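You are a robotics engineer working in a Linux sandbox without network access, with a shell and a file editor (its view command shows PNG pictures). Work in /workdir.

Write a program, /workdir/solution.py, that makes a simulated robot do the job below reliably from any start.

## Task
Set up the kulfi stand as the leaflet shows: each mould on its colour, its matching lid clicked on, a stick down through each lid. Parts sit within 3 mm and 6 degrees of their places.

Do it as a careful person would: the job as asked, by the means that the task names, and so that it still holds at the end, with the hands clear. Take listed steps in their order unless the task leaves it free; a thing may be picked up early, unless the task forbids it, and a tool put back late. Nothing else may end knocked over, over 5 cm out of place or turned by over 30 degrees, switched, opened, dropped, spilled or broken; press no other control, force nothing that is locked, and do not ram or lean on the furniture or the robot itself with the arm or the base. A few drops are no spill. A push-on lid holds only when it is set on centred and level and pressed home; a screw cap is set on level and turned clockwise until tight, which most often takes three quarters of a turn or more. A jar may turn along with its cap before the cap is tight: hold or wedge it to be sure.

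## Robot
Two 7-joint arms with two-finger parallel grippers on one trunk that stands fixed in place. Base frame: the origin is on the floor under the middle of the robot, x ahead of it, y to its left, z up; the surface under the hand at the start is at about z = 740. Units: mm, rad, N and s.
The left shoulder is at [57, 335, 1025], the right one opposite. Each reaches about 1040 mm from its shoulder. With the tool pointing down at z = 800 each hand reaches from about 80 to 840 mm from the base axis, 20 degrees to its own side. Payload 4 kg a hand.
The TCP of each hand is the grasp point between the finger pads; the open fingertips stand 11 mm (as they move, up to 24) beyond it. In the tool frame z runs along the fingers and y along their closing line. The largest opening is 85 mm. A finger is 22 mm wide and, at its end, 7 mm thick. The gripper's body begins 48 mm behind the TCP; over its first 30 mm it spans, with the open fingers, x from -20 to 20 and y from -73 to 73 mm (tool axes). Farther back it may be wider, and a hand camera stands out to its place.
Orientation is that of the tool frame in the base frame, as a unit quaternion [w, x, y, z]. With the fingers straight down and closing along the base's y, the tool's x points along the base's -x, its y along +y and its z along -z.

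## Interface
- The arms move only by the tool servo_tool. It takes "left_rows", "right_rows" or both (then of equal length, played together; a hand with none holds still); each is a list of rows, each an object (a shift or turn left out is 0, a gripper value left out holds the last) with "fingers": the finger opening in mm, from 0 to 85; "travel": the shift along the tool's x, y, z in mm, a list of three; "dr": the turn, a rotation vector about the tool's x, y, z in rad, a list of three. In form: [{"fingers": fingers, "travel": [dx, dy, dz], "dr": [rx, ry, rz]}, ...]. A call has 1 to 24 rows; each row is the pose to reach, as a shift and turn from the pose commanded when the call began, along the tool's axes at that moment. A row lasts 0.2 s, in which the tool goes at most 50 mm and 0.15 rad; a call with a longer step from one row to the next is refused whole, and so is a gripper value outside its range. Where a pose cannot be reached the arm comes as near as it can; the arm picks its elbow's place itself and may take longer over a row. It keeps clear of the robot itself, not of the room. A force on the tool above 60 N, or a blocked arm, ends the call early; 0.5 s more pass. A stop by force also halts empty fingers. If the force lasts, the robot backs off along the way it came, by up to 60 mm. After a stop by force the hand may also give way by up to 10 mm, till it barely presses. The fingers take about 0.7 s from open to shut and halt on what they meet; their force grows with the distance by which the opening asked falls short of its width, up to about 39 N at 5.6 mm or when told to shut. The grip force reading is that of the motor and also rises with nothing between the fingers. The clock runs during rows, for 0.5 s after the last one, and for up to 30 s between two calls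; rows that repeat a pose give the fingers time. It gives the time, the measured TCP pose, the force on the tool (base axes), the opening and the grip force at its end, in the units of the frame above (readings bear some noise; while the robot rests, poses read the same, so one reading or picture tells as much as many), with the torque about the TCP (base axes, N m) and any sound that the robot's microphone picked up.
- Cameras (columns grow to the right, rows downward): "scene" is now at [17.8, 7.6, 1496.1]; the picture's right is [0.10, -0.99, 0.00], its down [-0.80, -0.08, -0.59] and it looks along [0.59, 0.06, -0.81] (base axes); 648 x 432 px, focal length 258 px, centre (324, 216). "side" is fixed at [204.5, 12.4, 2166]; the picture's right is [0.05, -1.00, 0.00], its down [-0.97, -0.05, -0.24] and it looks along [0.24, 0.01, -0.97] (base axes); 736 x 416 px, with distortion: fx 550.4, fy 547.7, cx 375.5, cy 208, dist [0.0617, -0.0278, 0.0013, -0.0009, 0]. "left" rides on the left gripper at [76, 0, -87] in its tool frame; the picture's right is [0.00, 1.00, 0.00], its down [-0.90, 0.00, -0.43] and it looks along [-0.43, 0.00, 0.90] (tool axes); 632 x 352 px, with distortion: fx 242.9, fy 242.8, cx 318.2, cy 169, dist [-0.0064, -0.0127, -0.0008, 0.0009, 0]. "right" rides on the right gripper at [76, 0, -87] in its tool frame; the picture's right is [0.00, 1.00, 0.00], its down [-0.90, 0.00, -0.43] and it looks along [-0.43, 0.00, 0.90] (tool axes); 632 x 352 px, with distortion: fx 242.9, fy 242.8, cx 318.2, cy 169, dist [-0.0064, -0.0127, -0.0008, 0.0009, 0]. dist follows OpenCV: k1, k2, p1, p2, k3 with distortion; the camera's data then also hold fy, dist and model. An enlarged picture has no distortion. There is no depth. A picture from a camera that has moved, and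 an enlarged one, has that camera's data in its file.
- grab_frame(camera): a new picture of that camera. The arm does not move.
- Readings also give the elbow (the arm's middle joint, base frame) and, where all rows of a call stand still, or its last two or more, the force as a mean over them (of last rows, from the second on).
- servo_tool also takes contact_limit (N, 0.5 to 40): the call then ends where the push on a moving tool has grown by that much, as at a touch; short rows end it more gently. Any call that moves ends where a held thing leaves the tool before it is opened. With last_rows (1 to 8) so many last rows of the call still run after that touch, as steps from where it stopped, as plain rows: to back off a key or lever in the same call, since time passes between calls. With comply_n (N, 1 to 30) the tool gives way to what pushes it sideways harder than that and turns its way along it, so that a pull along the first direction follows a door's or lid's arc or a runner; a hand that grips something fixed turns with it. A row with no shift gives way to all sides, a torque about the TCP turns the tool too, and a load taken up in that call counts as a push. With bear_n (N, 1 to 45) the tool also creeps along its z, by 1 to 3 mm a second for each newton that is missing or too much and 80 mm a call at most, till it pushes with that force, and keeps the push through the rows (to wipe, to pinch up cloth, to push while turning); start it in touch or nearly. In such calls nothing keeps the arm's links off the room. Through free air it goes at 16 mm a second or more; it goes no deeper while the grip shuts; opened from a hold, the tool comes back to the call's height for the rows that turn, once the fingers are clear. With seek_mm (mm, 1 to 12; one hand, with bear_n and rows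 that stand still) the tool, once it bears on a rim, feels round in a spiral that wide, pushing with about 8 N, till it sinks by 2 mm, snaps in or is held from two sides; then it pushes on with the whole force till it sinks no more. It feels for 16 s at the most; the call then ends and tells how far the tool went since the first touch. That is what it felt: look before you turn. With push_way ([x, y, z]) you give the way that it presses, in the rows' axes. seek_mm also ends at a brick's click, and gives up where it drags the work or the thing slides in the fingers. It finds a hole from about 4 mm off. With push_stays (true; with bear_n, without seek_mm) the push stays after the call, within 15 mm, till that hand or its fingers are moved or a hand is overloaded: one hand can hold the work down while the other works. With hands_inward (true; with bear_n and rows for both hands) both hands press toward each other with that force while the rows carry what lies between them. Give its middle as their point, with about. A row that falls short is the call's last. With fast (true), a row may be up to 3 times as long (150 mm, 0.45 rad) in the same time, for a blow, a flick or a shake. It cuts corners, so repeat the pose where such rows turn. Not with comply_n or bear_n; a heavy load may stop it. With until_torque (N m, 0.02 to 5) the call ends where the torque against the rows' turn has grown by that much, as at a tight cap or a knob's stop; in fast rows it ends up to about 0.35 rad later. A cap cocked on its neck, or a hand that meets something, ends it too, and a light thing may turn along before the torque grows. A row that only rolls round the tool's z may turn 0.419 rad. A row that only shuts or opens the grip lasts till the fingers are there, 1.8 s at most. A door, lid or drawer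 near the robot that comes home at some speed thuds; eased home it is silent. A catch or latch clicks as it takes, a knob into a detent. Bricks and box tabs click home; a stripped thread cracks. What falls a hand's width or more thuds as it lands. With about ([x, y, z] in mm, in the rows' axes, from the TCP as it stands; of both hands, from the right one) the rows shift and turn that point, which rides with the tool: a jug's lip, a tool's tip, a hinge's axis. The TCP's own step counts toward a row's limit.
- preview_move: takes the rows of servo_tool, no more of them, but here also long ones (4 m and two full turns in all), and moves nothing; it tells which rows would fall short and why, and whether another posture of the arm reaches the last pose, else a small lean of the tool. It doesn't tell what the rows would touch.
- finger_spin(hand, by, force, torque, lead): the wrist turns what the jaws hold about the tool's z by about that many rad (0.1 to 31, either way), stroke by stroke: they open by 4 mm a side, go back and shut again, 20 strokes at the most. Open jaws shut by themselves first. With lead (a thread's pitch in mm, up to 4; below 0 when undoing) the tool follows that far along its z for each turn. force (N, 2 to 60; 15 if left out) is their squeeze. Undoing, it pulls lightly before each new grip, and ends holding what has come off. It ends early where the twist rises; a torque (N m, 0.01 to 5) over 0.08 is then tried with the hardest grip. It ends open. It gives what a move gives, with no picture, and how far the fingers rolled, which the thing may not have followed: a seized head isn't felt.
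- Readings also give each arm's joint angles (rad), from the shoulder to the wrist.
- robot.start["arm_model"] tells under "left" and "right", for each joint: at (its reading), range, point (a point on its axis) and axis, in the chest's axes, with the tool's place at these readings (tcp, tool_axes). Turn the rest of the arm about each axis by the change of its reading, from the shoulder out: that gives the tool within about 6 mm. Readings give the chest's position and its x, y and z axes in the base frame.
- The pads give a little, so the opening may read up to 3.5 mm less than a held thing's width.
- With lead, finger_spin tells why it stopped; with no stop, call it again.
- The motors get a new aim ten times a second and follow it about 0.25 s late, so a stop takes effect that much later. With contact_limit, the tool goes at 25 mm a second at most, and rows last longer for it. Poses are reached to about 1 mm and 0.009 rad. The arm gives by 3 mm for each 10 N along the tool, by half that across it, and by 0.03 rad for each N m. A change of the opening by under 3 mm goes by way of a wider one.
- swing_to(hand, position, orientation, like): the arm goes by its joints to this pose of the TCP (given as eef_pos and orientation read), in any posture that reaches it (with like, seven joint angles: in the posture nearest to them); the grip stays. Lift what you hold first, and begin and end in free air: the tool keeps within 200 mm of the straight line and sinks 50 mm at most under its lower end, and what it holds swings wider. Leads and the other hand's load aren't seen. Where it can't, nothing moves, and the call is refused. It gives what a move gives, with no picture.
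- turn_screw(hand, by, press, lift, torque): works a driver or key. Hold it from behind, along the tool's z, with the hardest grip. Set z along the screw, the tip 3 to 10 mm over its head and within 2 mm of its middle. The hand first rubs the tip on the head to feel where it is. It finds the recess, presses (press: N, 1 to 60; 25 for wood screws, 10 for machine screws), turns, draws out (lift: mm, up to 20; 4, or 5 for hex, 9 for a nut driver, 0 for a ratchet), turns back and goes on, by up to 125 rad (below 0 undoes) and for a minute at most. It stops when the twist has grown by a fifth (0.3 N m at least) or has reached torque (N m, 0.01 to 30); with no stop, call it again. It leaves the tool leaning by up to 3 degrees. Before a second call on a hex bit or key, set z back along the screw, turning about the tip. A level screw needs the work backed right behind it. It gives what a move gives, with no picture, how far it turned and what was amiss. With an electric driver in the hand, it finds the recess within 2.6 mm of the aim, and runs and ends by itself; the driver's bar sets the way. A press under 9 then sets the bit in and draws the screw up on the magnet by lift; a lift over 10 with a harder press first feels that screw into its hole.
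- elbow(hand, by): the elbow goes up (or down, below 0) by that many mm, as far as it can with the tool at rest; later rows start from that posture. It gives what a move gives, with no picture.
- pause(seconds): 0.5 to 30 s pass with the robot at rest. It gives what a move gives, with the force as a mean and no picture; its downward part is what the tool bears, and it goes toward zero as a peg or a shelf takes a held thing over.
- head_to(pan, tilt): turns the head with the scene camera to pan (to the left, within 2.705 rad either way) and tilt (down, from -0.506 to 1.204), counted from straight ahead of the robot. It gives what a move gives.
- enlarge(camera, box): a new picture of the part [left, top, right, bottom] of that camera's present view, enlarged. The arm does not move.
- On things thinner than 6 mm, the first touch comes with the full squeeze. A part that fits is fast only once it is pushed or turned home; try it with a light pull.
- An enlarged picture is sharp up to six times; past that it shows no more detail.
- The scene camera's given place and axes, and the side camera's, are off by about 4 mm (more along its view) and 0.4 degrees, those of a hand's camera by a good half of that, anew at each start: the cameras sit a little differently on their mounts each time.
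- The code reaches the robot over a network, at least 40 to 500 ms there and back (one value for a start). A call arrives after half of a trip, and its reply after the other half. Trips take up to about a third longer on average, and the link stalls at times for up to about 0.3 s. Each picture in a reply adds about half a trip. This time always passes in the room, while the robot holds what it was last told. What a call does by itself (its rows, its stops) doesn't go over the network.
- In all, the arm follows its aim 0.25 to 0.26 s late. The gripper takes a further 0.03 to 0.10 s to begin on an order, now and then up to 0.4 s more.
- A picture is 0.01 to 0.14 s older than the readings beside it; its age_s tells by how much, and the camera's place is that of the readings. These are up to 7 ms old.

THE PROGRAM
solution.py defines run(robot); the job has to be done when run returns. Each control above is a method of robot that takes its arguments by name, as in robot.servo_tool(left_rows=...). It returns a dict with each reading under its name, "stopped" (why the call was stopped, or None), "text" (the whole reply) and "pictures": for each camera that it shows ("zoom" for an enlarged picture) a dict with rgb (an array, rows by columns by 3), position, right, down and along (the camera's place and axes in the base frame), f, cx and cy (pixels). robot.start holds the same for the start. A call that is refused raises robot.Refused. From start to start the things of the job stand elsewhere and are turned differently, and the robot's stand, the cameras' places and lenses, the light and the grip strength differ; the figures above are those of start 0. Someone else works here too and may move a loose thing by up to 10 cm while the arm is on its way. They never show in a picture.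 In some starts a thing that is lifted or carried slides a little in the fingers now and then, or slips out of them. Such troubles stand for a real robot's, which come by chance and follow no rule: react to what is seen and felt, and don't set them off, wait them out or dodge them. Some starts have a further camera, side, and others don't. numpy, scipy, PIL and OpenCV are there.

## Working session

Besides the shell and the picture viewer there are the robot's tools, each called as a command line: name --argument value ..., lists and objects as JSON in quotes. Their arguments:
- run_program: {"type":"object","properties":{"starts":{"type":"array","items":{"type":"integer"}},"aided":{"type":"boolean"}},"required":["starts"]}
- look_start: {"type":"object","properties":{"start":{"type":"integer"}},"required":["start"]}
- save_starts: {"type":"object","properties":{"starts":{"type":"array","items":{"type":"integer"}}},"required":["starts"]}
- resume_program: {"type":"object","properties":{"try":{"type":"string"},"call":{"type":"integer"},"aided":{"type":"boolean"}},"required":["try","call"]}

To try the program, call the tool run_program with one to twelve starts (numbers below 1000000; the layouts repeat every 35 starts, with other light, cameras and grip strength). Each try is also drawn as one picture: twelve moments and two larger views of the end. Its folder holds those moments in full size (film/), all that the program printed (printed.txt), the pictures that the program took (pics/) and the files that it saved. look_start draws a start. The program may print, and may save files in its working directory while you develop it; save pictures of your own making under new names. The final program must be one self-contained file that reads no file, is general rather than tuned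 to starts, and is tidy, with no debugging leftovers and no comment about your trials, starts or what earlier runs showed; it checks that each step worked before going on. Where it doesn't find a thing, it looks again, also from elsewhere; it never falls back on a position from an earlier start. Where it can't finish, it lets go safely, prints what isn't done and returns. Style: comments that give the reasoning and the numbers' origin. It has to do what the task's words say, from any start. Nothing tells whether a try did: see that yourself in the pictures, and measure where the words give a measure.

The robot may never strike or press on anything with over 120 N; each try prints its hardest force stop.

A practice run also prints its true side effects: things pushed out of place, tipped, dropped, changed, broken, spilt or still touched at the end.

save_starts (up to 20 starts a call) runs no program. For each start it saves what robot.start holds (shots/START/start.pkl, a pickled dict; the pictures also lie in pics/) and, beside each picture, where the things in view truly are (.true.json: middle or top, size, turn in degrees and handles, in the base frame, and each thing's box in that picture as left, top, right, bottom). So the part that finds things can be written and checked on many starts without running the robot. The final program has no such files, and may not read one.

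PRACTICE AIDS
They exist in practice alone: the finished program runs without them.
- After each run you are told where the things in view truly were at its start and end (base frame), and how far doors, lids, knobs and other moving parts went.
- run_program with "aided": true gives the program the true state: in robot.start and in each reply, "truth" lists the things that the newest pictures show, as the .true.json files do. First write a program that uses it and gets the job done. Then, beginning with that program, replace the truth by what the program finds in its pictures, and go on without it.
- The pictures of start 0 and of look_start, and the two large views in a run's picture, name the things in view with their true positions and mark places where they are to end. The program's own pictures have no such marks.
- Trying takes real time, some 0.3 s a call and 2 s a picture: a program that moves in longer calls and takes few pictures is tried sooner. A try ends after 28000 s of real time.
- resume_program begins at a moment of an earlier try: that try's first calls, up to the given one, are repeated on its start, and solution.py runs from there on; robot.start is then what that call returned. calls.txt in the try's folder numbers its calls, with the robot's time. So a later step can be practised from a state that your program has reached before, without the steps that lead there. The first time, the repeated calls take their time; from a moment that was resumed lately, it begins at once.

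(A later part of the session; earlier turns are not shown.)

```bash
cd /workdir/dev && cat p2_vision.py
```

```text
# ---------------------------------------------------------------------------
# Pictures
# ---------------------------------------------------------------------------

def ramp(x, low, high):
    return np.clip((x - low) / (high - low), 0, 1)


def chroma(rgb):
    """log(R/G) and log(G/B): the same in light and shade; a colour cast only shifts them."""
    log = np.log(np.asarray(rgb, np.float32) + 4)
    return log[..., 0] - log[..., 1], log[..., 1] - log[..., 2]


# How much a pixel looks like each material, from its chroma less that of the table.
# Typical values: orange (0.6, 0.9), pink (0.9, -0.6), green (-0.8, 0.8), blue (-0.8, -0.7),
# wood (0.14, 0.19), bamboo (0.09, 0.26), white (-0.1, -0.09); gloss pales them toward (0, 0).
MATERIALS = {
    "orange": lambda a, b: ramp(a - 0.1 * b, 0.18, 0.3) * ramp(b, -0.02, 0.08),
    "pink": lambda a, b: ramp(a - b, 0.2, 0.45) * ramp(-b, 0.0, 0.1) * ramp(a, 0.0, 0.12),
    "green": lambda a, b: ramp(b - a, 0.25, 0.5) * ramp(-a, 0.06, 0.18) * ramp(b, 0.0, 0.1),
    "blue": lambda a, b: ramp(-a - b, 0.2, 0.38) * ramp(-b, 0.14, 0.26) * ramp(-a, -0.06, 0.04),
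    "wood": lambda a, b: ramp(a + b, 0.14, 0.26) * ramp(a, 0.03, 0.08) * ramp(-a, -0.34, -0.26) * ramp(b, 0.05, 0.12),
    "bamboo": lambda a, b: ramp(b - 0.7 * a, 0.04, 0.1) * ramp(b, 0.06, 0.14) * ramp(-abs(a - 0.07), -0.22, -0.15),
    "white": lambda a, b: ramp(-a - b, 0.06, 0.14) * ramp(a, -0.27, -0.2) * ramp(b, -0.28, -0.2) * ramp(-b, -0.02, 0.04),
}
MATERIALS["paper"] = lambda a, b: MATERIALS["white"](a, b) * ramp(a, -0.2, -0.14)   # unlike the greenish wall


class Camera:
    """What has been learnt about a camera: its mounting error and its colour cast."""

    def __init__(self):
        self.error = np.zeros(6)   # shift (mm) and turn (rad) in the camera's own axes
        self.table = None          # chroma of the table top


class View:
    """A picture with its camera's place. Pixel k spans k to k + 1."""

    def __init__(self, picture, camera):
        self.camera = camera
        self.rgb = np.asarray(picture["rgb"], np.float32)
        self.size = np.array(self.rgb.shape[1::-1], float)
        u, _, v = np.linalg.svd(np.array([picture["right"], picture["down"], picture["along"]], float).T)
        self.given = Pose(picture["position"], u @ v)
        self.f = np.array([picture["f"], picture.get("fy", picture["f"])], float)
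        self.centre = np.array([picture["cx"], picture["cy"]], float)
        self.dist = picture.get("dist")
        self.hidden = np.zeros(self.rgb.shape[:2], np.uint8)   # pixels that tell nothing
        self.wooden = self.hidden.copy()                       # pixels with a board behind them
        self.screens = []
        self._maps = {}

    @property
    def place(self):
        return self.given * Pose(self.camera.error[:3], turn(self.camera.error[3:]))

    @property
    def eye(self):
        return self.place.p

    def project(self, points):
        place = self.place
        v = (np.asarray(points, float) - place.p) @ place.R
        xy = v[..., :2] / np.maximum(v[..., 2:], 5.0)
        if self.dist is not None:
            k1, k2, p1, p2, k3 = self.dist
            x, y = np.clip(xy[..., 0], -2, 2), np.clip(xy[..., 1], -2, 2)
            r2 = np.minimum(x * x + y * y, 2.5)
            radial = r2 * (k1 + r2 * (k2 + r2 * k3))
            xy = xy + np.stack([x * radial + 2 * p1 * x * y + p2 * (r2 + 2 * x * x),
                                y * radial + 2 * p2 * x * y + p1 * (r2 + 2 * y * y)], -1)
        return xy * self.f + self.centre

    def scale(self, points):
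        """Pixels a millimetre at these points."""
        place = self.place
        return self.f[0] / np.maximum((np.asarray(points) - place.p) @ place.axis, 5.0)

    def learn_table(self):
        """Notes the camera's colour cast: most of the work area is bare table."""
        x, y = np.meshgrid(np.arange(350, 900, 10), np.arange(-550, 550, 10))
        points = np.stack([x.ravel(), y.ravel(), np.full(x.size, TABLE)], 1)
        j, i = self.project(points[self.sees(points)]).astype(int).T
        self.camera.table = np.median(chroma(cv2.blur(self.rgb, (3, 3))[i, j]), axis=1)

    def shade(self, material):
        if material not in self._maps:
            smooth = cv2.GaussianBlur(self.rgb, (0, 0), 0.8)
            a, b = chroma(smooth)
            a, b = a - self.camera.table[0], b - self.camera.table[1]
            like = MATERIALS[material.split()[-1]](a, b)
            if material.startswith("deep"):   # tells paint from steel that mirrors it
                like = like * ramp(np.hypot(a, b), 0.3, 0.5)
            if material == "bamboo" and self.wooden.any():   # it is only a little yellower than the boards
                yellow = b - 1.4 * a
                wood = min(np.median(yellow[self.wooden > 0]), 0.03)
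                like = np.where(self.wooden, like * ramp(yellow - wood, 0.035, 0.08), like)
            # The chroma of near-black pixels (the gripper) is noise.
            floor = {"white": (45, 60), "paper": (35, 50), "wood": (35, 50), "bamboo": (35, 50)}.get(material, (14, 24))
            like = like * ramp(smooth.max(-1), *floor)
            if material == "paper":   # closes the holes that print leaves, up to 70 mm at a metre
                size = 2 * int(0.035 * self.f[0]) + 1
                like = cv2.morphologyEx(cv2.medianBlur(like.astype(np.float32), 5), cv2.MORPH_CLOSE, np.ones((size, size)))
            self._maps[material] = like
        return self._maps[material]

    def read(self, image, uv, outside):
        """Nearest-pixel values; `outside` stands for what is hidden or out of the picture."""
        ij = np.floor(np.clip(uv, -1, self.size)).astype(int)
        inside = ((ij >= 0) & (ij < self.size)).all(-1)
        ij = np.clip(ij, 0, self.size.astype(int) - 1)
        i, j = ij[..., 1], ij[..., 0]
        return np.where(inside & (self.hidden[i, j] == 0), image[i, j], outside)

    def sees(self, points):
        """Whether points are in the picture, and behind neither the hand nor one of the screens."""
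        seen = self.read(np.ones_like(self.hidden), self.project(points), 0) > 0
        eye = self.eye
        for planes in self.screens:
            # The stretch of each ray that lies within all the planes of a convex body.
            start, rate = planes[:, :3] @ eye + planes[:, 3], (points - eye) @ planes[:, :3].T
            crossing = -start / np.where(abs(rate) < 1e-9, 1e-9, rate)
            enters = np.where(rate < 0, crossing, 0).max(1)
            leaves = np.where(rate < 0, 1, np.minimum(crossing, 1)).min(1)
            seen &= enters >= leaves
        return seen

    def screen(self, bodies, target, grow):
        """Notes which convex bodies, grown by so many mm, may hide points near the target."""
        def bounds(points):
            uv = self.project(points)
            pad = (grow + 12) * self.scale(points).max()
            return uv.min(0) - pad, uv.max(0) + pad

        low, high = bounds(target)
        self.screens = [ConvexHull(body).equations - [0, 0, 0, grow] for body in bodies
                        if (bounds(body)[0] < high).all() and (bounds(body)[1] > low).all()]

    def paint(self, image, points, value, grow=0.0):
        """Fills the outline of a convex body, grown by so many mm."""
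        hull = cv2.convexHull(np.clip(self.project(points) - 0.5, -4000, 4000).round().astype(np.int32))
        cv2.fillConvexPoly(image, hull, value)
        if grow:
            width = int(min(200, 2 * grow * self.scale(np.mean(points, 0)))) + 1
            cv2.polylines(image, [hull], True, value, width)


# ---------------------------------------------------------------------------
# Shapes: what outline a thing makes in a picture
# ---------------------------------------------------------------------------

def circle(radius, z, x=0.0, n=48, phase=0.0):
    t = (np.arange(n) + phase) * TAU / n
    return np.stack([x + radius * np.cos(t), radius * np.sin(t), np.full(n, float(z))], 1)


def lathe(*profile, n=48, at=(0, 0, 0)):
    """A round body from (height, radius) pairs."""
    return np.concatenate([circle(radius, z, n=n) for z, radius in profile]) + at


def box(x, y, z):
    return np.array([[i, j, k] for i in x for j in y for k in z], float)


def rectangle(x, y, z):
    return np.array([[x[0], y[0], z], [x[1], y[0], z], [x[1], y[1], z], [x[0], y[1], z]], float)


def walk(corners, spacing):
    """Evenly spaced points round a closed polygon, with its direction at each."""
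    sides = np.roll(corners, -1, 0) - corners
    lengths = np.linalg.norm(sides, axis=1)
    ends = np.cumsum(lengths)
    n = max(12, int(ends[-1] / spacing))
    s = (np.arange(n) + 0.5) * ends[-1] / n
    k = np.searchsorted(ends, s)
    return corners[k] + sides[k] * (1 - (ends[k] - s) / lengths[k])[:, None], unit(sides[k])


def flatten(points, eye, toward):
    """Central projection from the eye onto a plane across the line of sight."""
    v = (points - eye) @ turn(swing(UP, unit(toward - eye)))
    return (1000 * v[:, :2] / np.maximum(v[:, 2:], 1.0)).astype(np.float32)


def rim(corners, eye, spacing, middle=None):
    """Points on a closed line, and for each the way across the line of sight that leads outward."""
    points, tangents = walk(corners, spacing)
    middle = corners.mean(0) if middle is None else middle
    out = unit(np.cross(tangents, points - eye))
    return points, out * np.sign(((points - middle) * out).sum(1))[:, None]


def silhouette(body, eye, spacing):
    order = cv2.convexHull(flatten(body, eye, body.mean(0)), returnPoints=False)[:, 0]
    return rim(body[order], eye, spacing, body.mean(0))


def covered(points, body, eye):
    """Which points lie, as seen from the eye, within the outline of a convex body."""
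    middle = body.mean(0)
    hull = cv2.convexHull(flatten(body, eye, middle))
    return np.array([cv2.pointPolygonTest(hull, (float(u), float(v)), False) > 0
                     for u, v in flatten(points, eye, middle)], bool)


OUTLINE, CREASE, MOUTH = range(3)


class Edge:
    """Points of a thing (own frame) that show as an edge, with the way out of the material.

    A crease lies within the material and is told by shading alone. So is a mouth,
    which is known to be darker inside than its rim."""

    def __init__(self, material, points, out, keep=slice(None), kind=OUTLINE):
        self.material, self.points, self.out, self.kind = material, points[keep], out[keep], kind


def mouth(material, radius, z, eye, spacing):
    points, out = rim(circle(radius, z), eye, spacing)
    return Edge(material, points, -out, kind=MOUTH)


class Shape:
    """body: its outline; blocks: rough convex parts that take up room; core: points within the
    material; middle: what it turns about in a fit; slack: how far that may lie from the material;
    swell: by how many pixels its outline may seem too wide or narrow without that telling its distance."""
    spacing, slack, swell = 2.5, 2.0, 0.0

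    def edges(self, eye):
        return [Edge(self.material, *silhouette(self.body, eye, self.spacing))]

    def cores(self):
        return [(self.material, self.core)]


class Mould(Shape):
    """Origin in the middle of its foot, as with lids and sticks."""
    middle = MOULD_H / 2 * UP
    body = lathe((0, MOULD_FOOT_R), (MOULD_CONE_H, MOULD_R), (MOULD_H - 1, MOULD_R), (MOULD_H, MOULD_R - 0.6))
    blocks = [lathe((0, MOULD_FOOT_R), (MOULD_CONE_H, MOULD_R), (MOULD_H, MOULD_R), n=16)]
    core = lathe((6, 9), (22, 10), (38, 12), (54, 13), (68, 14), (82, 15), n=8)

    def __init__(self, colour):
        self.material = colour

    def edges(self, eye):
        edges = super().edges(eye)
        if eye[2] > MOULD_H:
            edges.append(mouth(self.material, MOULD_MOUTH_R, MOULD_H, eye, 2.5))
        return edges


class Lid(Shape):
    spacing, middle = 2.0, LID_H / 2 * UP
    body = lathe((0, LID_R), (LID_H - 0.8, LID_R), (LID_H, LID_R - 0.8))
    blocks = [lathe((0, LID_R), (LID_H, LID_R), n=16), lathe((LID_H, COLLAR_R + 1), (COLLAR_TOP, COLLAR_R), n=12)]
    collar = lathe((LID_H, COLLAR_R), (COLLAR_TOP, COLLAR_R), n=24)
    core = np.r_[circle(21, LID_H, n=16), circle(13, LID_H, n=10)]

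    def __init__(self, colour):
        self.material = colour

    def edges(self, eye):
        points, out = silhouette(self.body, eye, self.spacing)
        edges = [Edge(self.material, points, out, ~covered(points, self.blocks[1], eye))]
        points, out = silhouette(self.collar, eye, self.spacing)
        edges.append(Edge(self.material, points, out, ~covered(points, self.body, eye)))
        if eye[2] < 0:
            edges.append(mouth(self.material, LID_MOUTH_R, 0, eye, 2.5))
        if eye[2] > COLLAR_TOP:
            edges.append(mouth(self.material, COLLAR_MOUTH_R, COLLAR_TOP, eye, 1.0))
            edges.append(Edge(self.material, *rim(circle(COLLAR_R, COLLAR_TOP), eye, 2.0), kind=CREASE))
            points, out = rim(circle(LID_R - 0.4, LID_H - 0.2), eye, 2.5)
            edges.append(Edge(self.material, points, out, unit(points[:, :2]) @ unit(eye)[:2] > 0.2, CREASE))
        return edges


class Stick(Shape):
    material, middle, swell = "bamboo", STICK_LENGTH / 2 * UP, 1.0
    body = lathe((0, STICK_R), (STICK_LENGTH, STICK_R), n=24)
    blocks = [lathe((0, STICK_R), (STICK_LENGTH, STICK_R), n=8)]
    core = np.linspace(2, STICK_LENGTH - 2, 24)[:, None] * UP

    def edges(self, eye):
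        # Only its ends tell where it is along its length, so they get more points than its sides.
        points, out = silhouette(self.body, eye, 0.5)
        at_end = abs(points[:, 2] - STICK_LENGTH / 2) > STICK_LENGTH / 2 - 0.01
        return [Edge(self.material, points, out, at_end | (np.arange(len(points)) % 5 == 0))]


class Holder(Shape):
    """Origin in the middle of the plate, x along it. Both faces are alike."""
    material, spacing, middle = "white", 4.0, np.zeros(3)
    body = box((-HOLDER_L, HOLDER_L), (-HOLDER_W, HOLDER_W), (-HOLDER_T, HOLDER_T))
    blocks = [body]
    core = np.r_[box((0, -62, 62, -120, 120), (0, -12, 12), (0,)), box(np.arange(-140, 141, 28), (-24, 24), (0,))]

    def edges(self, eye):
        # Its narrow sides face the table and take on its colour, so the upper face counts for more.
        near = HOLDER_T * np.sign(eye[2])
        face = rectangle((-HOLDER_L, HOLDER_L), (-HOLDER_W, HOLDER_W), near)
        edges = [Edge("white", *rim(face, eye, self.spacing))]
        for x, radius in [(x, HOLE_R) for x in SEATS] + [(x, PIN_HOLE_R) for x in (-POST_X, POST_X)]:
            points, out = rim(circle(radius, near, x), eye, 2.5)
            edges.append(Edge("white", points, -out))
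        return edges


class Stand(Shape):
    """Origin in the middle of the plate's top, x from orange to blue. It is known by its stripes."""
    material, middle, slack = "stripes", np.zeros(3), 90.0
    body = box((-STAND_L, STAND_L), (-STAND_W, STAND_W), (-STAND_T, 0))
    blocks = [body] + [lathe((0, radius), (top, radius), n=12, at=(x, 0, 0))
                       for places, radius, top in ((SEATS, RING_R, RING_H), ((-POST_X, POST_X), POST_R, POST_H),
                                                   ((-POST_X, POST_X), PIN_R, PIN_TOP)) for x in places]

    def edges(self, eye):
        edges = []
        for colour, x in zip(COLOURS, SEATS):
            points, out = rim(rectangle((x - STRIPE_W, x + STRIPE_W), (-STRIPE_L, STRIPE_L), 0), eye, 3.0)
            # The ring on each stripe reaches its sides and spoils the edge there.
            ring = lathe((0, RING_R + 2), (RING_H, RING_R + 2), n=16, at=(x, 0, 0))
            edges.append(Edge("deep " + colour, points, out, ~covered(points, ring, eye)))
        return edges

    def cores(self):
        return [("deep " + colour, box((x, x - 13, x + 13), (0, -39, 39, -25, 25), (0,)))
                for colour, x in zip(COLOURS, SEATS)]


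class Board(Shape):
    """Origin in the middle of its top, y along it, with a row of sockets or rings at x."""
    material, spacing, middle = "wood", 8.0, np.zeros(3)
    body = box((-BOARD_W, BOARD_W), (-BOARD_L, BOARD_L), (-BOARD_T, 0))
    core = box((0, -80, 80, -20, 20, -50, 50), (0, -145, 145, -100, 100, -50, 50), (0,))

    def __init__(self, x, radius, height):
        self.blocks = [self.body] + [lathe((0, radius), (height, radius), n=12, at=(x, y, 0)) for y in BOARD_ROW]


class Leaflet(Shape):
    """Origin in the middle of its foot, x toward its back."""
    material, spacing, middle, slack = "paper", 12.0, np.zeros(3), 15.0
    body = np.r_[box((0, 3), (-LEAFLET_W, LEAFLET_W), (0,)),
                 box((LEAFLET_BACK, LEAFLET_BACK + 3), (-LEAFLET_W, LEAFLET_W), (LEAFLET_H,))]
    blocks = [box((LEAFLET_BACK * t, 200), (-LEAFLET_W, LEAFLET_W), (0, LEAFLET_H * (t + 0.125)))
              for t in np.arange(8) / 8]
    core = np.array([[LEAFLET_BACK * t, y, LEAFLET_H * t] for t in np.linspace(0.04, 0.96, 7)
                     for y in np.linspace(-200, 200, 11)])


# ---------------------------------------------------------------------------
# Finding shapes in pictures
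# ---------------------------------------------------------------------------

def lattice(x, y, z, grid):
    """Points `grid` mm apart within three ranges."""
    return np.stack(np.meshgrid(*(np.arange(low, high + 0.1, grid) for low, high in (x, y, z))), -1).reshape(-1, 3)


def hunt(shape, sights, rests, places, grid):
    """Tries each way of resting at each of the places, which lie `grid` mm apart.

    sights: (view, how much each pixel looks like each material). A place scores by the material
    within the outline, less that just outside it. Gives (score, pose) of the best in each region."""
    def shade(material, points, unknown):
        return np.mean([view.read(shades[material], view.project(points), unknown) for view, shades in sights], 0)

    def promising(middles):
        """Only places with some of the material near the thing's middle are worth a score."""
        votes = np.zeros(len(middles))
        for view, shades in sights:
            reach = int(2 * shape.slack * np.median(view.scale(middles))) + 1
            near = np.min([cv2.dilate(image, np.ones((reach, reach), np.uint8)) for image in shades.values()], 0)
            votes += view.read(near, view.project(middles), 0) > 0.5
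        found = np.flatnonzero(votes >= min(2, len(sights)))
        return found[::len(found) // 3000 + 1]

    groups, worth = [], {}
    for rest in rests:
        height = round(float(rest(shape.middle)[2]))
        if height not in worth:
            worth[height] = places[promising(places + height * UP)]
        spots = worth[height] - rest(shape.middle) * [1, 1, 0]
        spots = spots[spots[:, 2] + rest(shape.body)[:, 2].min() > TABLE - grid]
        score = np.mean([shade(material, spots[:, None] + rest(core), 0.3).mean(1)
                         for material, core in shape.cores()], 0)
        regions = (spots[:, 0] // 160) * 100 + spots[:, 1] // 160
        for region in np.unique(regions[score > 0.45]):
            best = np.flatnonzero(regions == region)
            best = best[np.argsort(-score[best])[:60]]
            groups.append((score[best], spots[best], rest))
    found = []
    for score, spots, rest in sorted(groups, key=lambda group: -group[0][0])[:40 * len(sights) ** 2]:
        for view, shades in sights:
            outline = [e for e in shape.edges(rest.shifted(spots[0]).inverse()(view.eye))
                       if e.kind == OUTLINE and len(e.points)]
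            total = sum(len(e.points) for e in outline)
            for e in outline:
                around = rest((e.points + (2 + 0.5 * grid) * e.out)[::max(1, total // 60)])
                spill = view.read(shades[e.material], view.project(spots[:, None] + around), 0.2)
                score = score - spill.mean(1) * len(e.points) / total / len(sights)
        found.append((float(score.max()), rest.shifted(spots[score.argmax()])))
    return found


def match_edges(shape, pose, view, reach, creases):
    """Looks across each edge, up to `reach` mm either way, for the step in the picture.

    Gives the visible points, their normals in the picture, where the step is, and which had one."""
    edges = [e for e in shape.edges(pose.inverse()(view.eye)) if len(e.points) and (creases or e.kind == OUTLINE)]
    matches = []
    for material, kind in sorted({(e.material, e.kind) for e in edges}):
        group = [e for e in edges if (e.material, e.kind) == (material, kind)]
        points, out = np.concatenate([e.points for e in group]), np.concatenate([e.out for e in group])
        seen = view.sees(pose(points))
        if not seen.any():
            continue
        points, out = points[seen], out[seen]
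        uv = view.project(pose(points))
        ahead = view.project(pose(points + 0.2 * np.cross(out, unit(points - pose.inverse()(view.eye))))) - uv
        normal = unit(ahead[:, ::-1] * [1, -1])
        normal *= np.sign(((view.project(pose(points + 0.2 * out)) - uv) * normal).sum(1))[:, None]
        limit = np.clip(reach * view.scale(pose(points)), 1.5, 90)
        steps = np.arange(-np.ceil(limit.max()) - 4, np.ceil(limit.max()) + 4.1, 0.5)
        lines = uv[:, None] + steps[:, None] * normal[:, None]
        at = [lines[..., 1] - 0.5, lines[..., 0] - 0.5]
        colour = np.stack([ndimage.map_coordinates(view.rgb[..., c], at, order=1, mode="nearest") for c in range(3)], -1)
        contrast = (2 * np.linalg.norm(ndimage.gaussian_filter1d(colour, 1.8, axis=1, order=1), axis=-1)
                    / (ndimage.gaussian_filter1d(colour.mean(-1), 4, axis=1) + 25))
        like = ndimage.map_coordinates(view.shade(material), at, order=1, mode="nearest")
        inner, outer = np.roll(like, 5, 1), np.roll(like, -5, 1)   # 2.5 pixels to either side
        weight = inner * (1 - 0.75 * outer) if kind == OUTLINE else np.maximum(inner, outer)
        if kind == MOUTH:
            weight = weight * (ndimage.gaussian_filter1d(colour.mean(-1), 1.8, axis=1, order=1) < 0)
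        peak = (contrast >= np.roll(contrast, 1, 1)) & (contrast >= np.roll(contrast, -1, 1))
        score = (np.sqrt(contrast) * weight * peak * (abs(steps) <= limit[:, None])
                 * view.read(np.ones_like(view.hidden), lines, 0) * (1 - 0.3 * (steps / limit[:, None]) ** 2))
        row, k = np.arange(len(points)), np.clip(score.argmax(1), 1, len(steps) - 2)
        a, b, c = (contrast[row, k + d] for d in (-1, 0, 1))
        offset = steps[k] + 0.25 * np.clip((a - c) / np.minimum(a - 2 * b + c, -1e-9), -1, 1)
        good = (score[row, k] > 0.035) & (b > 0.012)
        matches.append((points, normal, uv + offset[:, None] * normal, good))
    return [np.concatenate(column) for column in zip(*matches)] if matches else None


def slid_into_place(pose, views):
    """A stick's sides fit anywhere along its line. Gives the pose on that line that takes in most bamboo."""
    s = np.arange(-STICK_LENGTH, 2 * STICK_LENGTH)
    line = pose(s[:, None] * UP)
    votes = sum(view.sees(line) * (view.read(view.shade("bamboo"), view.project(line), 0) - 0.4) for view in views)
    shifts = s[:len(s) - int(STICK_LENGTH) + 1]
    totals = np.convolve(votes, np.ones(int(STICK_LENGTH)), "valid") - 0.02 * abs(shifts)
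    return pose.shifted(shifts[totals.argmax()] * pose.axis)


class Fit:
    """pose, and how far the pictures bear it out: the share of its visible edges that was
    found (support), the share of its core in the right material (fill), the points seen.
    error: that of the camera which was calibrated along with it."""

    def __init__(self, pose, support=0.0, fill=0.0, seen=0, error=None):
        self.pose, self.support, self.fill, self.seen, self.error = pose, support, fill, seen, error

    def good(self):
        """Right fits score 0.7 to 1 on both counts; in dim light one of the two may sag."""
        return min(self.support, self.fill) >= 0.5 and self.support + self.fill >= 1.2 and self.seen >= 20


FREE = (30, 30, 30, 0.5, 0.5, 0.5)
FLAT = (30, 30, 0.02, 1e-4, 1e-4, 0.5)   # lying level at a known height


def fit(shape, guess, views, reaches, slack=FREE, frame=None, calibrate=None):
    """Moves the shape until its edges lie on those of the pictures, with ever shorter reaches.

    slack: how far it may be off the guess (mm, rad), along and about the axes of `frame`;
    without one, the base's axes through the shape's middle.
    calibrate: (camera, slack) if that camera's mounting error is to be fitted too."""
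    middle, axes = (frame.p, frame.R) if frame else (guess(shape.middle), np.eye(3))
    camera, camera_slack = calibrate or (Camera(), ())
    sigma, error = np.r_[slack, camera_slack], camera.error
    x = np.zeros(len(sigma))

    def apply(x):
        """The pose that these numbers stand for; they set the camera's error too."""
        if calibrate:
            camera.error = error + x[6:]
        spin = turn(axes @ x[3:6])
        return Pose(middle + axes @ x[:3] + spin @ (guess.p - middle), spin @ guess.R)

    def misfit(x, matches):
        pose, parts = apply(x), []
        for view, (points, normals, steps, good) in matches:
            r = ((view.project(pose(points)) - steps) * normals).sum(1)
            parts.append(r - np.clip(r[good].sum() / max(1, good.sum()), -shape.swell, shape.swell))
        return np.concatenate(parts)

    for reach in reaches:
        pose = apply(x)
        matches = [(view, match_edges(shape, pose, view, reach, reach <= 1.6)) for view in views]
        matches = [(view, m) for view, m in matches if m]
        if not matches:
            camera.error = error
            return Fit(guess, error=error)
        good = np.concatenate([m[3] for _, m in matches])
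        scale = np.concatenate([view.scale(pose(m[0])) for view, m in matches])
        noise = np.maximum(0.25 * reach * scale, 0.5)   # pixels
        # Neighbouring points err together, so all of them count like some forty.
        share = min(1.0, 40 * len(matches) / max(1, good.sum()))
        for _ in range(5):
            r = misfit(x, matches)
            nudge = np.tile([1e-2] * 3 + [1e-4] * 3, len(x) // 6)
            J = np.stack([(misfit(x + d, matches) - r) / d.sum() for d in np.diag(nudge)], 1)
            w = share * good / noise ** 2 / (1 + (r / noise) ** 2) ** 1.5
            x = x - np.linalg.solve(J.T @ (J * w[:, None]) + np.diag(sigma ** -2.0), J.T @ (w * r) + x / sigma ** 2)
    close = good & (abs(misfit(x, matches)) < np.maximum(0.4 * scale, 1.1))
    pose = apply(x)
    filled = np.concatenate([view.read(view.shade(material), view.project(pose(core)), 0)[view.sees(pose(core))]
                             for view in views for material, core in shape.cores()])
    found = Fit(pose, close.mean(), (filled if len(filled) else close).mean(), len(close), camera.error)
    camera.error = error
    return found
```

```bash
cd /workdir/dev && cat p3_arm.py
```

```text
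# ---------------------------------------------------------------------------
# Arms
# ---------------------------------------------------------------------------

UPPER_ARM, FOREARM, HAND = 421.0, 314.0, 309.5   # link lengths, from arm_model
REACH = 718.0        # shoulder to wrist; the last 17 mm would need a straight elbow
TRUNK_GAP = 190.0    # the arm keeps clear of the robot's neck: its least distance from the base's axis
ROLL_GAP = 0.45      # rad kept from the stop of the last joint
ROW_MM, ROW_RAD = 42.0, 0.135   # a little under the limits of one row
AIM_MM, AIM_RAD = 1.0, 0.00873  # the arm's aim comes in such steps, along and about the base's axes
PAD = 11.0           # half the width of a finger
TOUCH_N = 3.5        # well above the 0.5 N of noise in the force
STROKE_N = 2.5       # enough for a pad to take a part along, too little to take the stand


def whole(error, step):
    """A correction in whole steps of the aim: smaller ones would only flip its rounding to and fro."""
    return step * np.trunc(error / step + 0.4 * np.sign(error))


class Arm:
    """One arm. Rows count from the pose last commanded, which `aim` keeps track of."""

    def __init__(self, rig, name):
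        self.rig, self.name = rig, name
        self.side = 1 if name == "left" else -1
        self.shoulder = np.array([57.0, 335.0 * self.side, 1025.0])
        self.aim = self.pose
        self.missed = []   # poses that it turned out not to reach

    def reading(self, key):
        return self.rig.last[f"{self.name}_{key}"]

    @property
    def pose(self):
        w, x, y, z = self.reading("orientation")
        return Pose(self.reading("eef_pos"), Rotation.from_quat([x, y, z, w]).as_matrix())

    @property
    def width(self):
        return float(self.reading("width"))

    @property
    def force(self):
        return np.array(self.reading("wrist_force"), float)

    def posture(self, p, R):
        """(stretch, wrist bend, wrist swivel, roll) with the elbow up, for one pose or many.

        The roll runs from 0 to 2 pi between the last joint's two stops."""
        z = R[..., 2]
        to_wrist = p - HAND * z - self.shoulder
        stretch = np.linalg.norm(to_wrist, axis=-1)
        d = np.clip(stretch, 150, UPPER_ARM + FOREARM - 0.1)[..., None]
        line = unit(to_wrist)
        hinge = unit(np.cross(UP, line))
        ahead = (UPPER_ARM ** 2 - FOREARM ** 2 + d ** 2) / (2 * d)
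        elbow = ahead * line + np.sqrt(np.maximum(UPPER_ARM ** 2 - ahead ** 2, 0)) * np.cross(line, hinge)
        forearm = unit(d * line - elbow)
        bend = np.arccos(np.clip((forearm * z).sum(-1), -1, 1))
        pivot = unit(np.cross(forearm, z))
        swivel = np.arccos(np.clip((pivot * hinge).sum(-1), -1, 1))
        y = R[..., 1]
        roll = np.arctan2(-(np.cross(pivot, y) * z).sum(-1), (pivot * y).sum(-1)) % TAU
        return stretch, bend, swivel, roll

    def reaches(self, p, R, spare):
        """Whether poses lie inside the joint ranges and off the straight wrist; with `spare`, well so."""
        stretch, bend, swivel, roll = self.posture(p, R)
        mm, rad = (3, 0.0) if spare else (-6, -0.08)
        fine = ((stretch < REACH - mm) & (stretch > 290 + mm) & (bend > 0.35 + rad) & (bend < 1.9 - rad)
                & (swivel < 1.7 - rad) & (abs(roll - np.pi) < np.pi - ROLL_GAP - rad))
        shoulder, span = self.shoulder[:2], (p - HAND * R[..., 2] - self.shoulder)[..., :2]
        nearest = shoulder + span * np.clip(-span @ shoulder / (span ** 2).sum(-1), 0, 1)[..., None]
        fine &= np.linalg.norm(nearest, axis=-1) > TRUNK_GAP + mm
        for pose in self.missed:
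            fine &= (np.linalg.norm(p - pose.p, axis=-1) > 100) | (abs(R - pose.R).max((-1, -2)) > 0.2)
        return fine

    def within_reach(self, pose):
        """The pose, leaned outward just as far as the arm's length calls for."""
        about = unit(np.cross(pose.p - self.shoulder, UP))
        for lean in np.arange(0, 1.0, 0.02):
            leaned = Pose(pose.p, turn(about * lean) @ pose.R)
            if self.posture(leaned.p, leaned.R)[0] < REACH:
                break
        return leaned

    def play(self, poses, fingers=None, **options):
        """Runs through the poses, one a row. Gives the reason of a stop, or None."""
        for part in np.array_split(np.arange(len(poses)), -(-len(poses) // 24)):
            rows = []
            for k in part:
                step = self.aim.inverse() * poses[k]
                rows.append({"travel": step.p.tolist(), "dr": rotvec_of(step.R).tolist()})
                if fingers is not None:
                    rows[-1]["fingers"] = float(fingers)
            stop = self.rig.call("servo_tool", **{f"{self.name}_rows": rows}, **options)["stopped"]
            if stop:
                # The aim has stayed on the path, about where the tool is.
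                way = unit(poses[part[-1]].p - self.aim.p)
                self.aim = self.aim.shifted(way * np.dot(self.pose.p - self.aim.p, way))
                if not self.is_at(self.aim):
                    self.aim = self.pose
                return stop
            self.aim = poses[part[-1]]
        return None

    def is_at(self, goal):
        """Within what the rounding of the aim and of the joints explains."""
        return (np.linalg.norm(self.pose.p - goal.p) < 2 * AIM_MM
                and np.linalg.norm(rotvec_of(self.pose.R.T @ goal.R)) < 1.6 * AIM_RAD)

    def path(self, start, goal, step=ROW_MM):
        """Poses along a straight line, turning the way round that the last joint allows."""
        (lean0, heading0), (lean1, heading1) = lean_and_heading(start.R), lean_and_heading(goal.R)
        by = wrap(heading1 - heading0)
        if abs(by) > 0.2:
            roll_by = self.posture(goal.p, goal.R)[3] - self.posture(start.p, start.R)[3]
            by += TAU * np.round((roll_by - by) / TAU)
        angle = abs(by) + np.linalg.norm(lean1 - lean0)
        n = max(1, int(np.ceil(max(np.linalg.norm(goal.p - start.p) / step, angle / ROW_RAD))))
        return [Pose(start.p + (goal.p - start.p) * t,
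                     turn(lean0 + (lean1 - lean0) * t) @ pointing_down(heading0 + by * t))
                for t in np.arange(1, n + 1) / n]

    def go(self, goal, step=ROW_MM, fingers=None):
        """A move through free air. The last pose is repeated so that the arm comes to rest."""
        for _ in range(3):
            stop = self.play(self.path(self.aim, goal, step) + [goal], fingers)
            if stop:
                raise Trouble(f"the {self.name} arm was stopped: {stop}")
            if self.is_at(goal):
                return
            self.aim = self.pose
        if np.linalg.norm(self.pose.p - goal.p) > 5 or angle_between(self.pose.axis, goal.axis) > 0.04:
            self.missed.append(goal)
            raise Trouble(f"the {self.name} arm does not get to {goal.p.round()}")

    def settle(self, goal, point):
        """Brings a point (tool frame) as near to its place in the goal as the rounded aim allows."""
        for _ in range(3):
            here = self.pose
            spin = whole(rotvec_of(goal.R @ here.R.T), AIM_RAD)
            shift = whole((goal(point) - here(point) - np.cross(spin, here.R @ point)) * [1, 1, 0], AIM_MM)
            if not spin.any() and not shift.any():
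                return
            if self.play([Pose(self.aim.p + shift, turn(spin) @ self.aim.R)] * 2):
                raise Trouble(f"the {self.name} arm was stopped while lining up")

    def feel(self, shift):
        """Moves in a straight line, or until it feels a touch. Tells whether it did."""
        stop = self.play(self.path(self.aim, self.aim.shifted(shift), 4), contact_limit=TOUCH_N)
        if stop and "as much as was asked" not in stop:
            raise Trouble(f"the {self.name} arm was stopped: {stop}")
        return bool(stop)

    def sink(self, z):
        """Feels its way straight down to height z."""
        drop = self.pose.p[2] - z
        return drop >= 0.5 and self.feel(-drop * UP)

    def stroke(self, shift):
        """Moves sideways while it bears down lightly, so that it follows what is under it."""
        self.play(self.path(self.aim, self.aim.shifted(shift), 6), bear_n=STROKE_N, push_way=(-UP @ self.aim.R).tolist())
        self.aim = self.pose

    def grip(self, opening):
        """Sets the fingers and waits for them (0.7 s, and up to 0.5 s before they begin)."""
        self.rig.call("servo_tool", **{f"{self.name}_rows": [{"fingers": float(opening)}] * 4})

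    @property
    def rest(self):
        """Out to the side: clear of the other arm and of the scene camera's view of the work."""
        return Pose([330, 560 * self.side, 1060], pointing_down(2.2 * self.side))

    def take_rest_posture(self):
        """Brings the joints into the elbow-up posture that posture() reckons with."""
        x, y, z, w = Rotation.from_matrix(self.rest.R).as_quat()
        self.rig.call("swing_to", hand=self.name, position=self.rest.p.tolist(), orientation=[w, x, y, z],
                      like=[-0.69, 0.1, 0.0, 1.7, 0.0, 1.35, 1.63])
        self.aim = self.rest if self.is_at(self.rest) else self.pose


def tip_depth(width):
    """How far the fingertips stand beyond the TCP: they swing on links 57 mm long."""
    return np.sqrt(57.1 ** 2 - (width / 2 - 5) ** 2) - 32.1


def finger_blocks(width):
    tip, y = tip_depth(width), width / 2
    return [np.concatenate([box((-PAD, PAD), (side * y, side * (y + thick)), (tip - back,))
                            for back, thick in ((0, 7.5), (14, 9), (37, 17))]) for side in (1, -1)]


def link_blocks(width):
    tip, y = tip_depth(width), width / 2
    return [np.r_[box((-20, 20), (side * y, side * (y + 24)), (tip - 37,)),
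                  box((-20, 20), (side * (y + 31),), (tip - 50,)),
                  box((-20, 20), (side * min(5, y), side * max(64, y + 31)), (-78,))] for side in (1, -1)]


PALM = box((-22, 22), (-35, 35), (-62, -80))
WRIST_BLOCKS = [lathe((-78, 42), (-HAND - 50, 55), n=12),
                box((20, 100), (-22, 22), (-72, -125)),     # the hand camera on its bracket
                box((0, 85), (-50, 50), (-140, -200))]      # the housing above it


def screening_blocks(width):
    """What of the hand its own camera sees. A narrow gap between the fingers is too dark to show colour."""
    fingers = finger_blocks(width)
    return ([np.concatenate(fingers)] if width < 12 else fingers) + link_blocks(width) + [PALM]


class Rig:
    """The robot: its latest readings, its arms and its cameras."""

    def __init__(self, robot):
        self.robot, self.last, self.heard = robot, dict(robot.start), ""
        self.arms = {name: Arm(self, name) for name in ("left", "right")}
        self.cameras = {name: Camera() for name in ("scene", "left", "right")}
        self.frames = {name: View(robot.start["pictures"][name], self.cameras[name]) for name in self.cameras}
        self.mounts = {name: arm.pose.inverse() * self.frames[name].given for name, arm in self.arms.items()}

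    def call(self, control, **arguments):
        try:
            reply = getattr(self.robot, control)(**arguments)
        except self.robot.Refused as refusal:
            raise Trouble(f"{control} was refused: {refusal}") from None
        self.last.update(reply)
        self.heard += str(reply.get("heard", ""))
        return reply

    def frame_at(self, arm, pose):
        """The hand camera's view, for its geometry alone, with the tool at this pose."""
        self.frames[arm.name].given = pose * self.mounts[arm.name]
        return self.frames[arm.name]

    def shoot(self, name, around=None):
        """A new picture: the whole one, or enlarged to what the points `around` take up."""
        arm = self.arms.get(name)
        frame = self.frame_at(arm, arm.pose) if arm else self.frames[name]
        if around is None:
            picture = self.call("grab_frame", camera=name)["pictures"][name]
            self.frames[name] = View(picture, self.cameras[name])
        else:
            uv = frame.project(around)
            half = frame.size / 2 * np.clip((np.ptp(uv, axis=0) / frame.size).max() * 1.1, 1 / 6, 0.99)
            middle = np.clip((uv.min(0) + uv.max(0)) / 2, half, frame.size - half)
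            edges = [int(v) for v in np.r_[middle - half, middle + half]]
            picture = self.call("enlarge", camera=name, box=edges)["pictures"]["zoom"]
        view = View(picture, self.cameras[name])
        for hand in [arm] if arm else self.arms.values():
            for block in screening_blocks(hand.width) + ([] if arm else WRIST_BLOCKS):
                view.paint(view.hidden, hand.pose(block), 1, 1.0)
        return view
```

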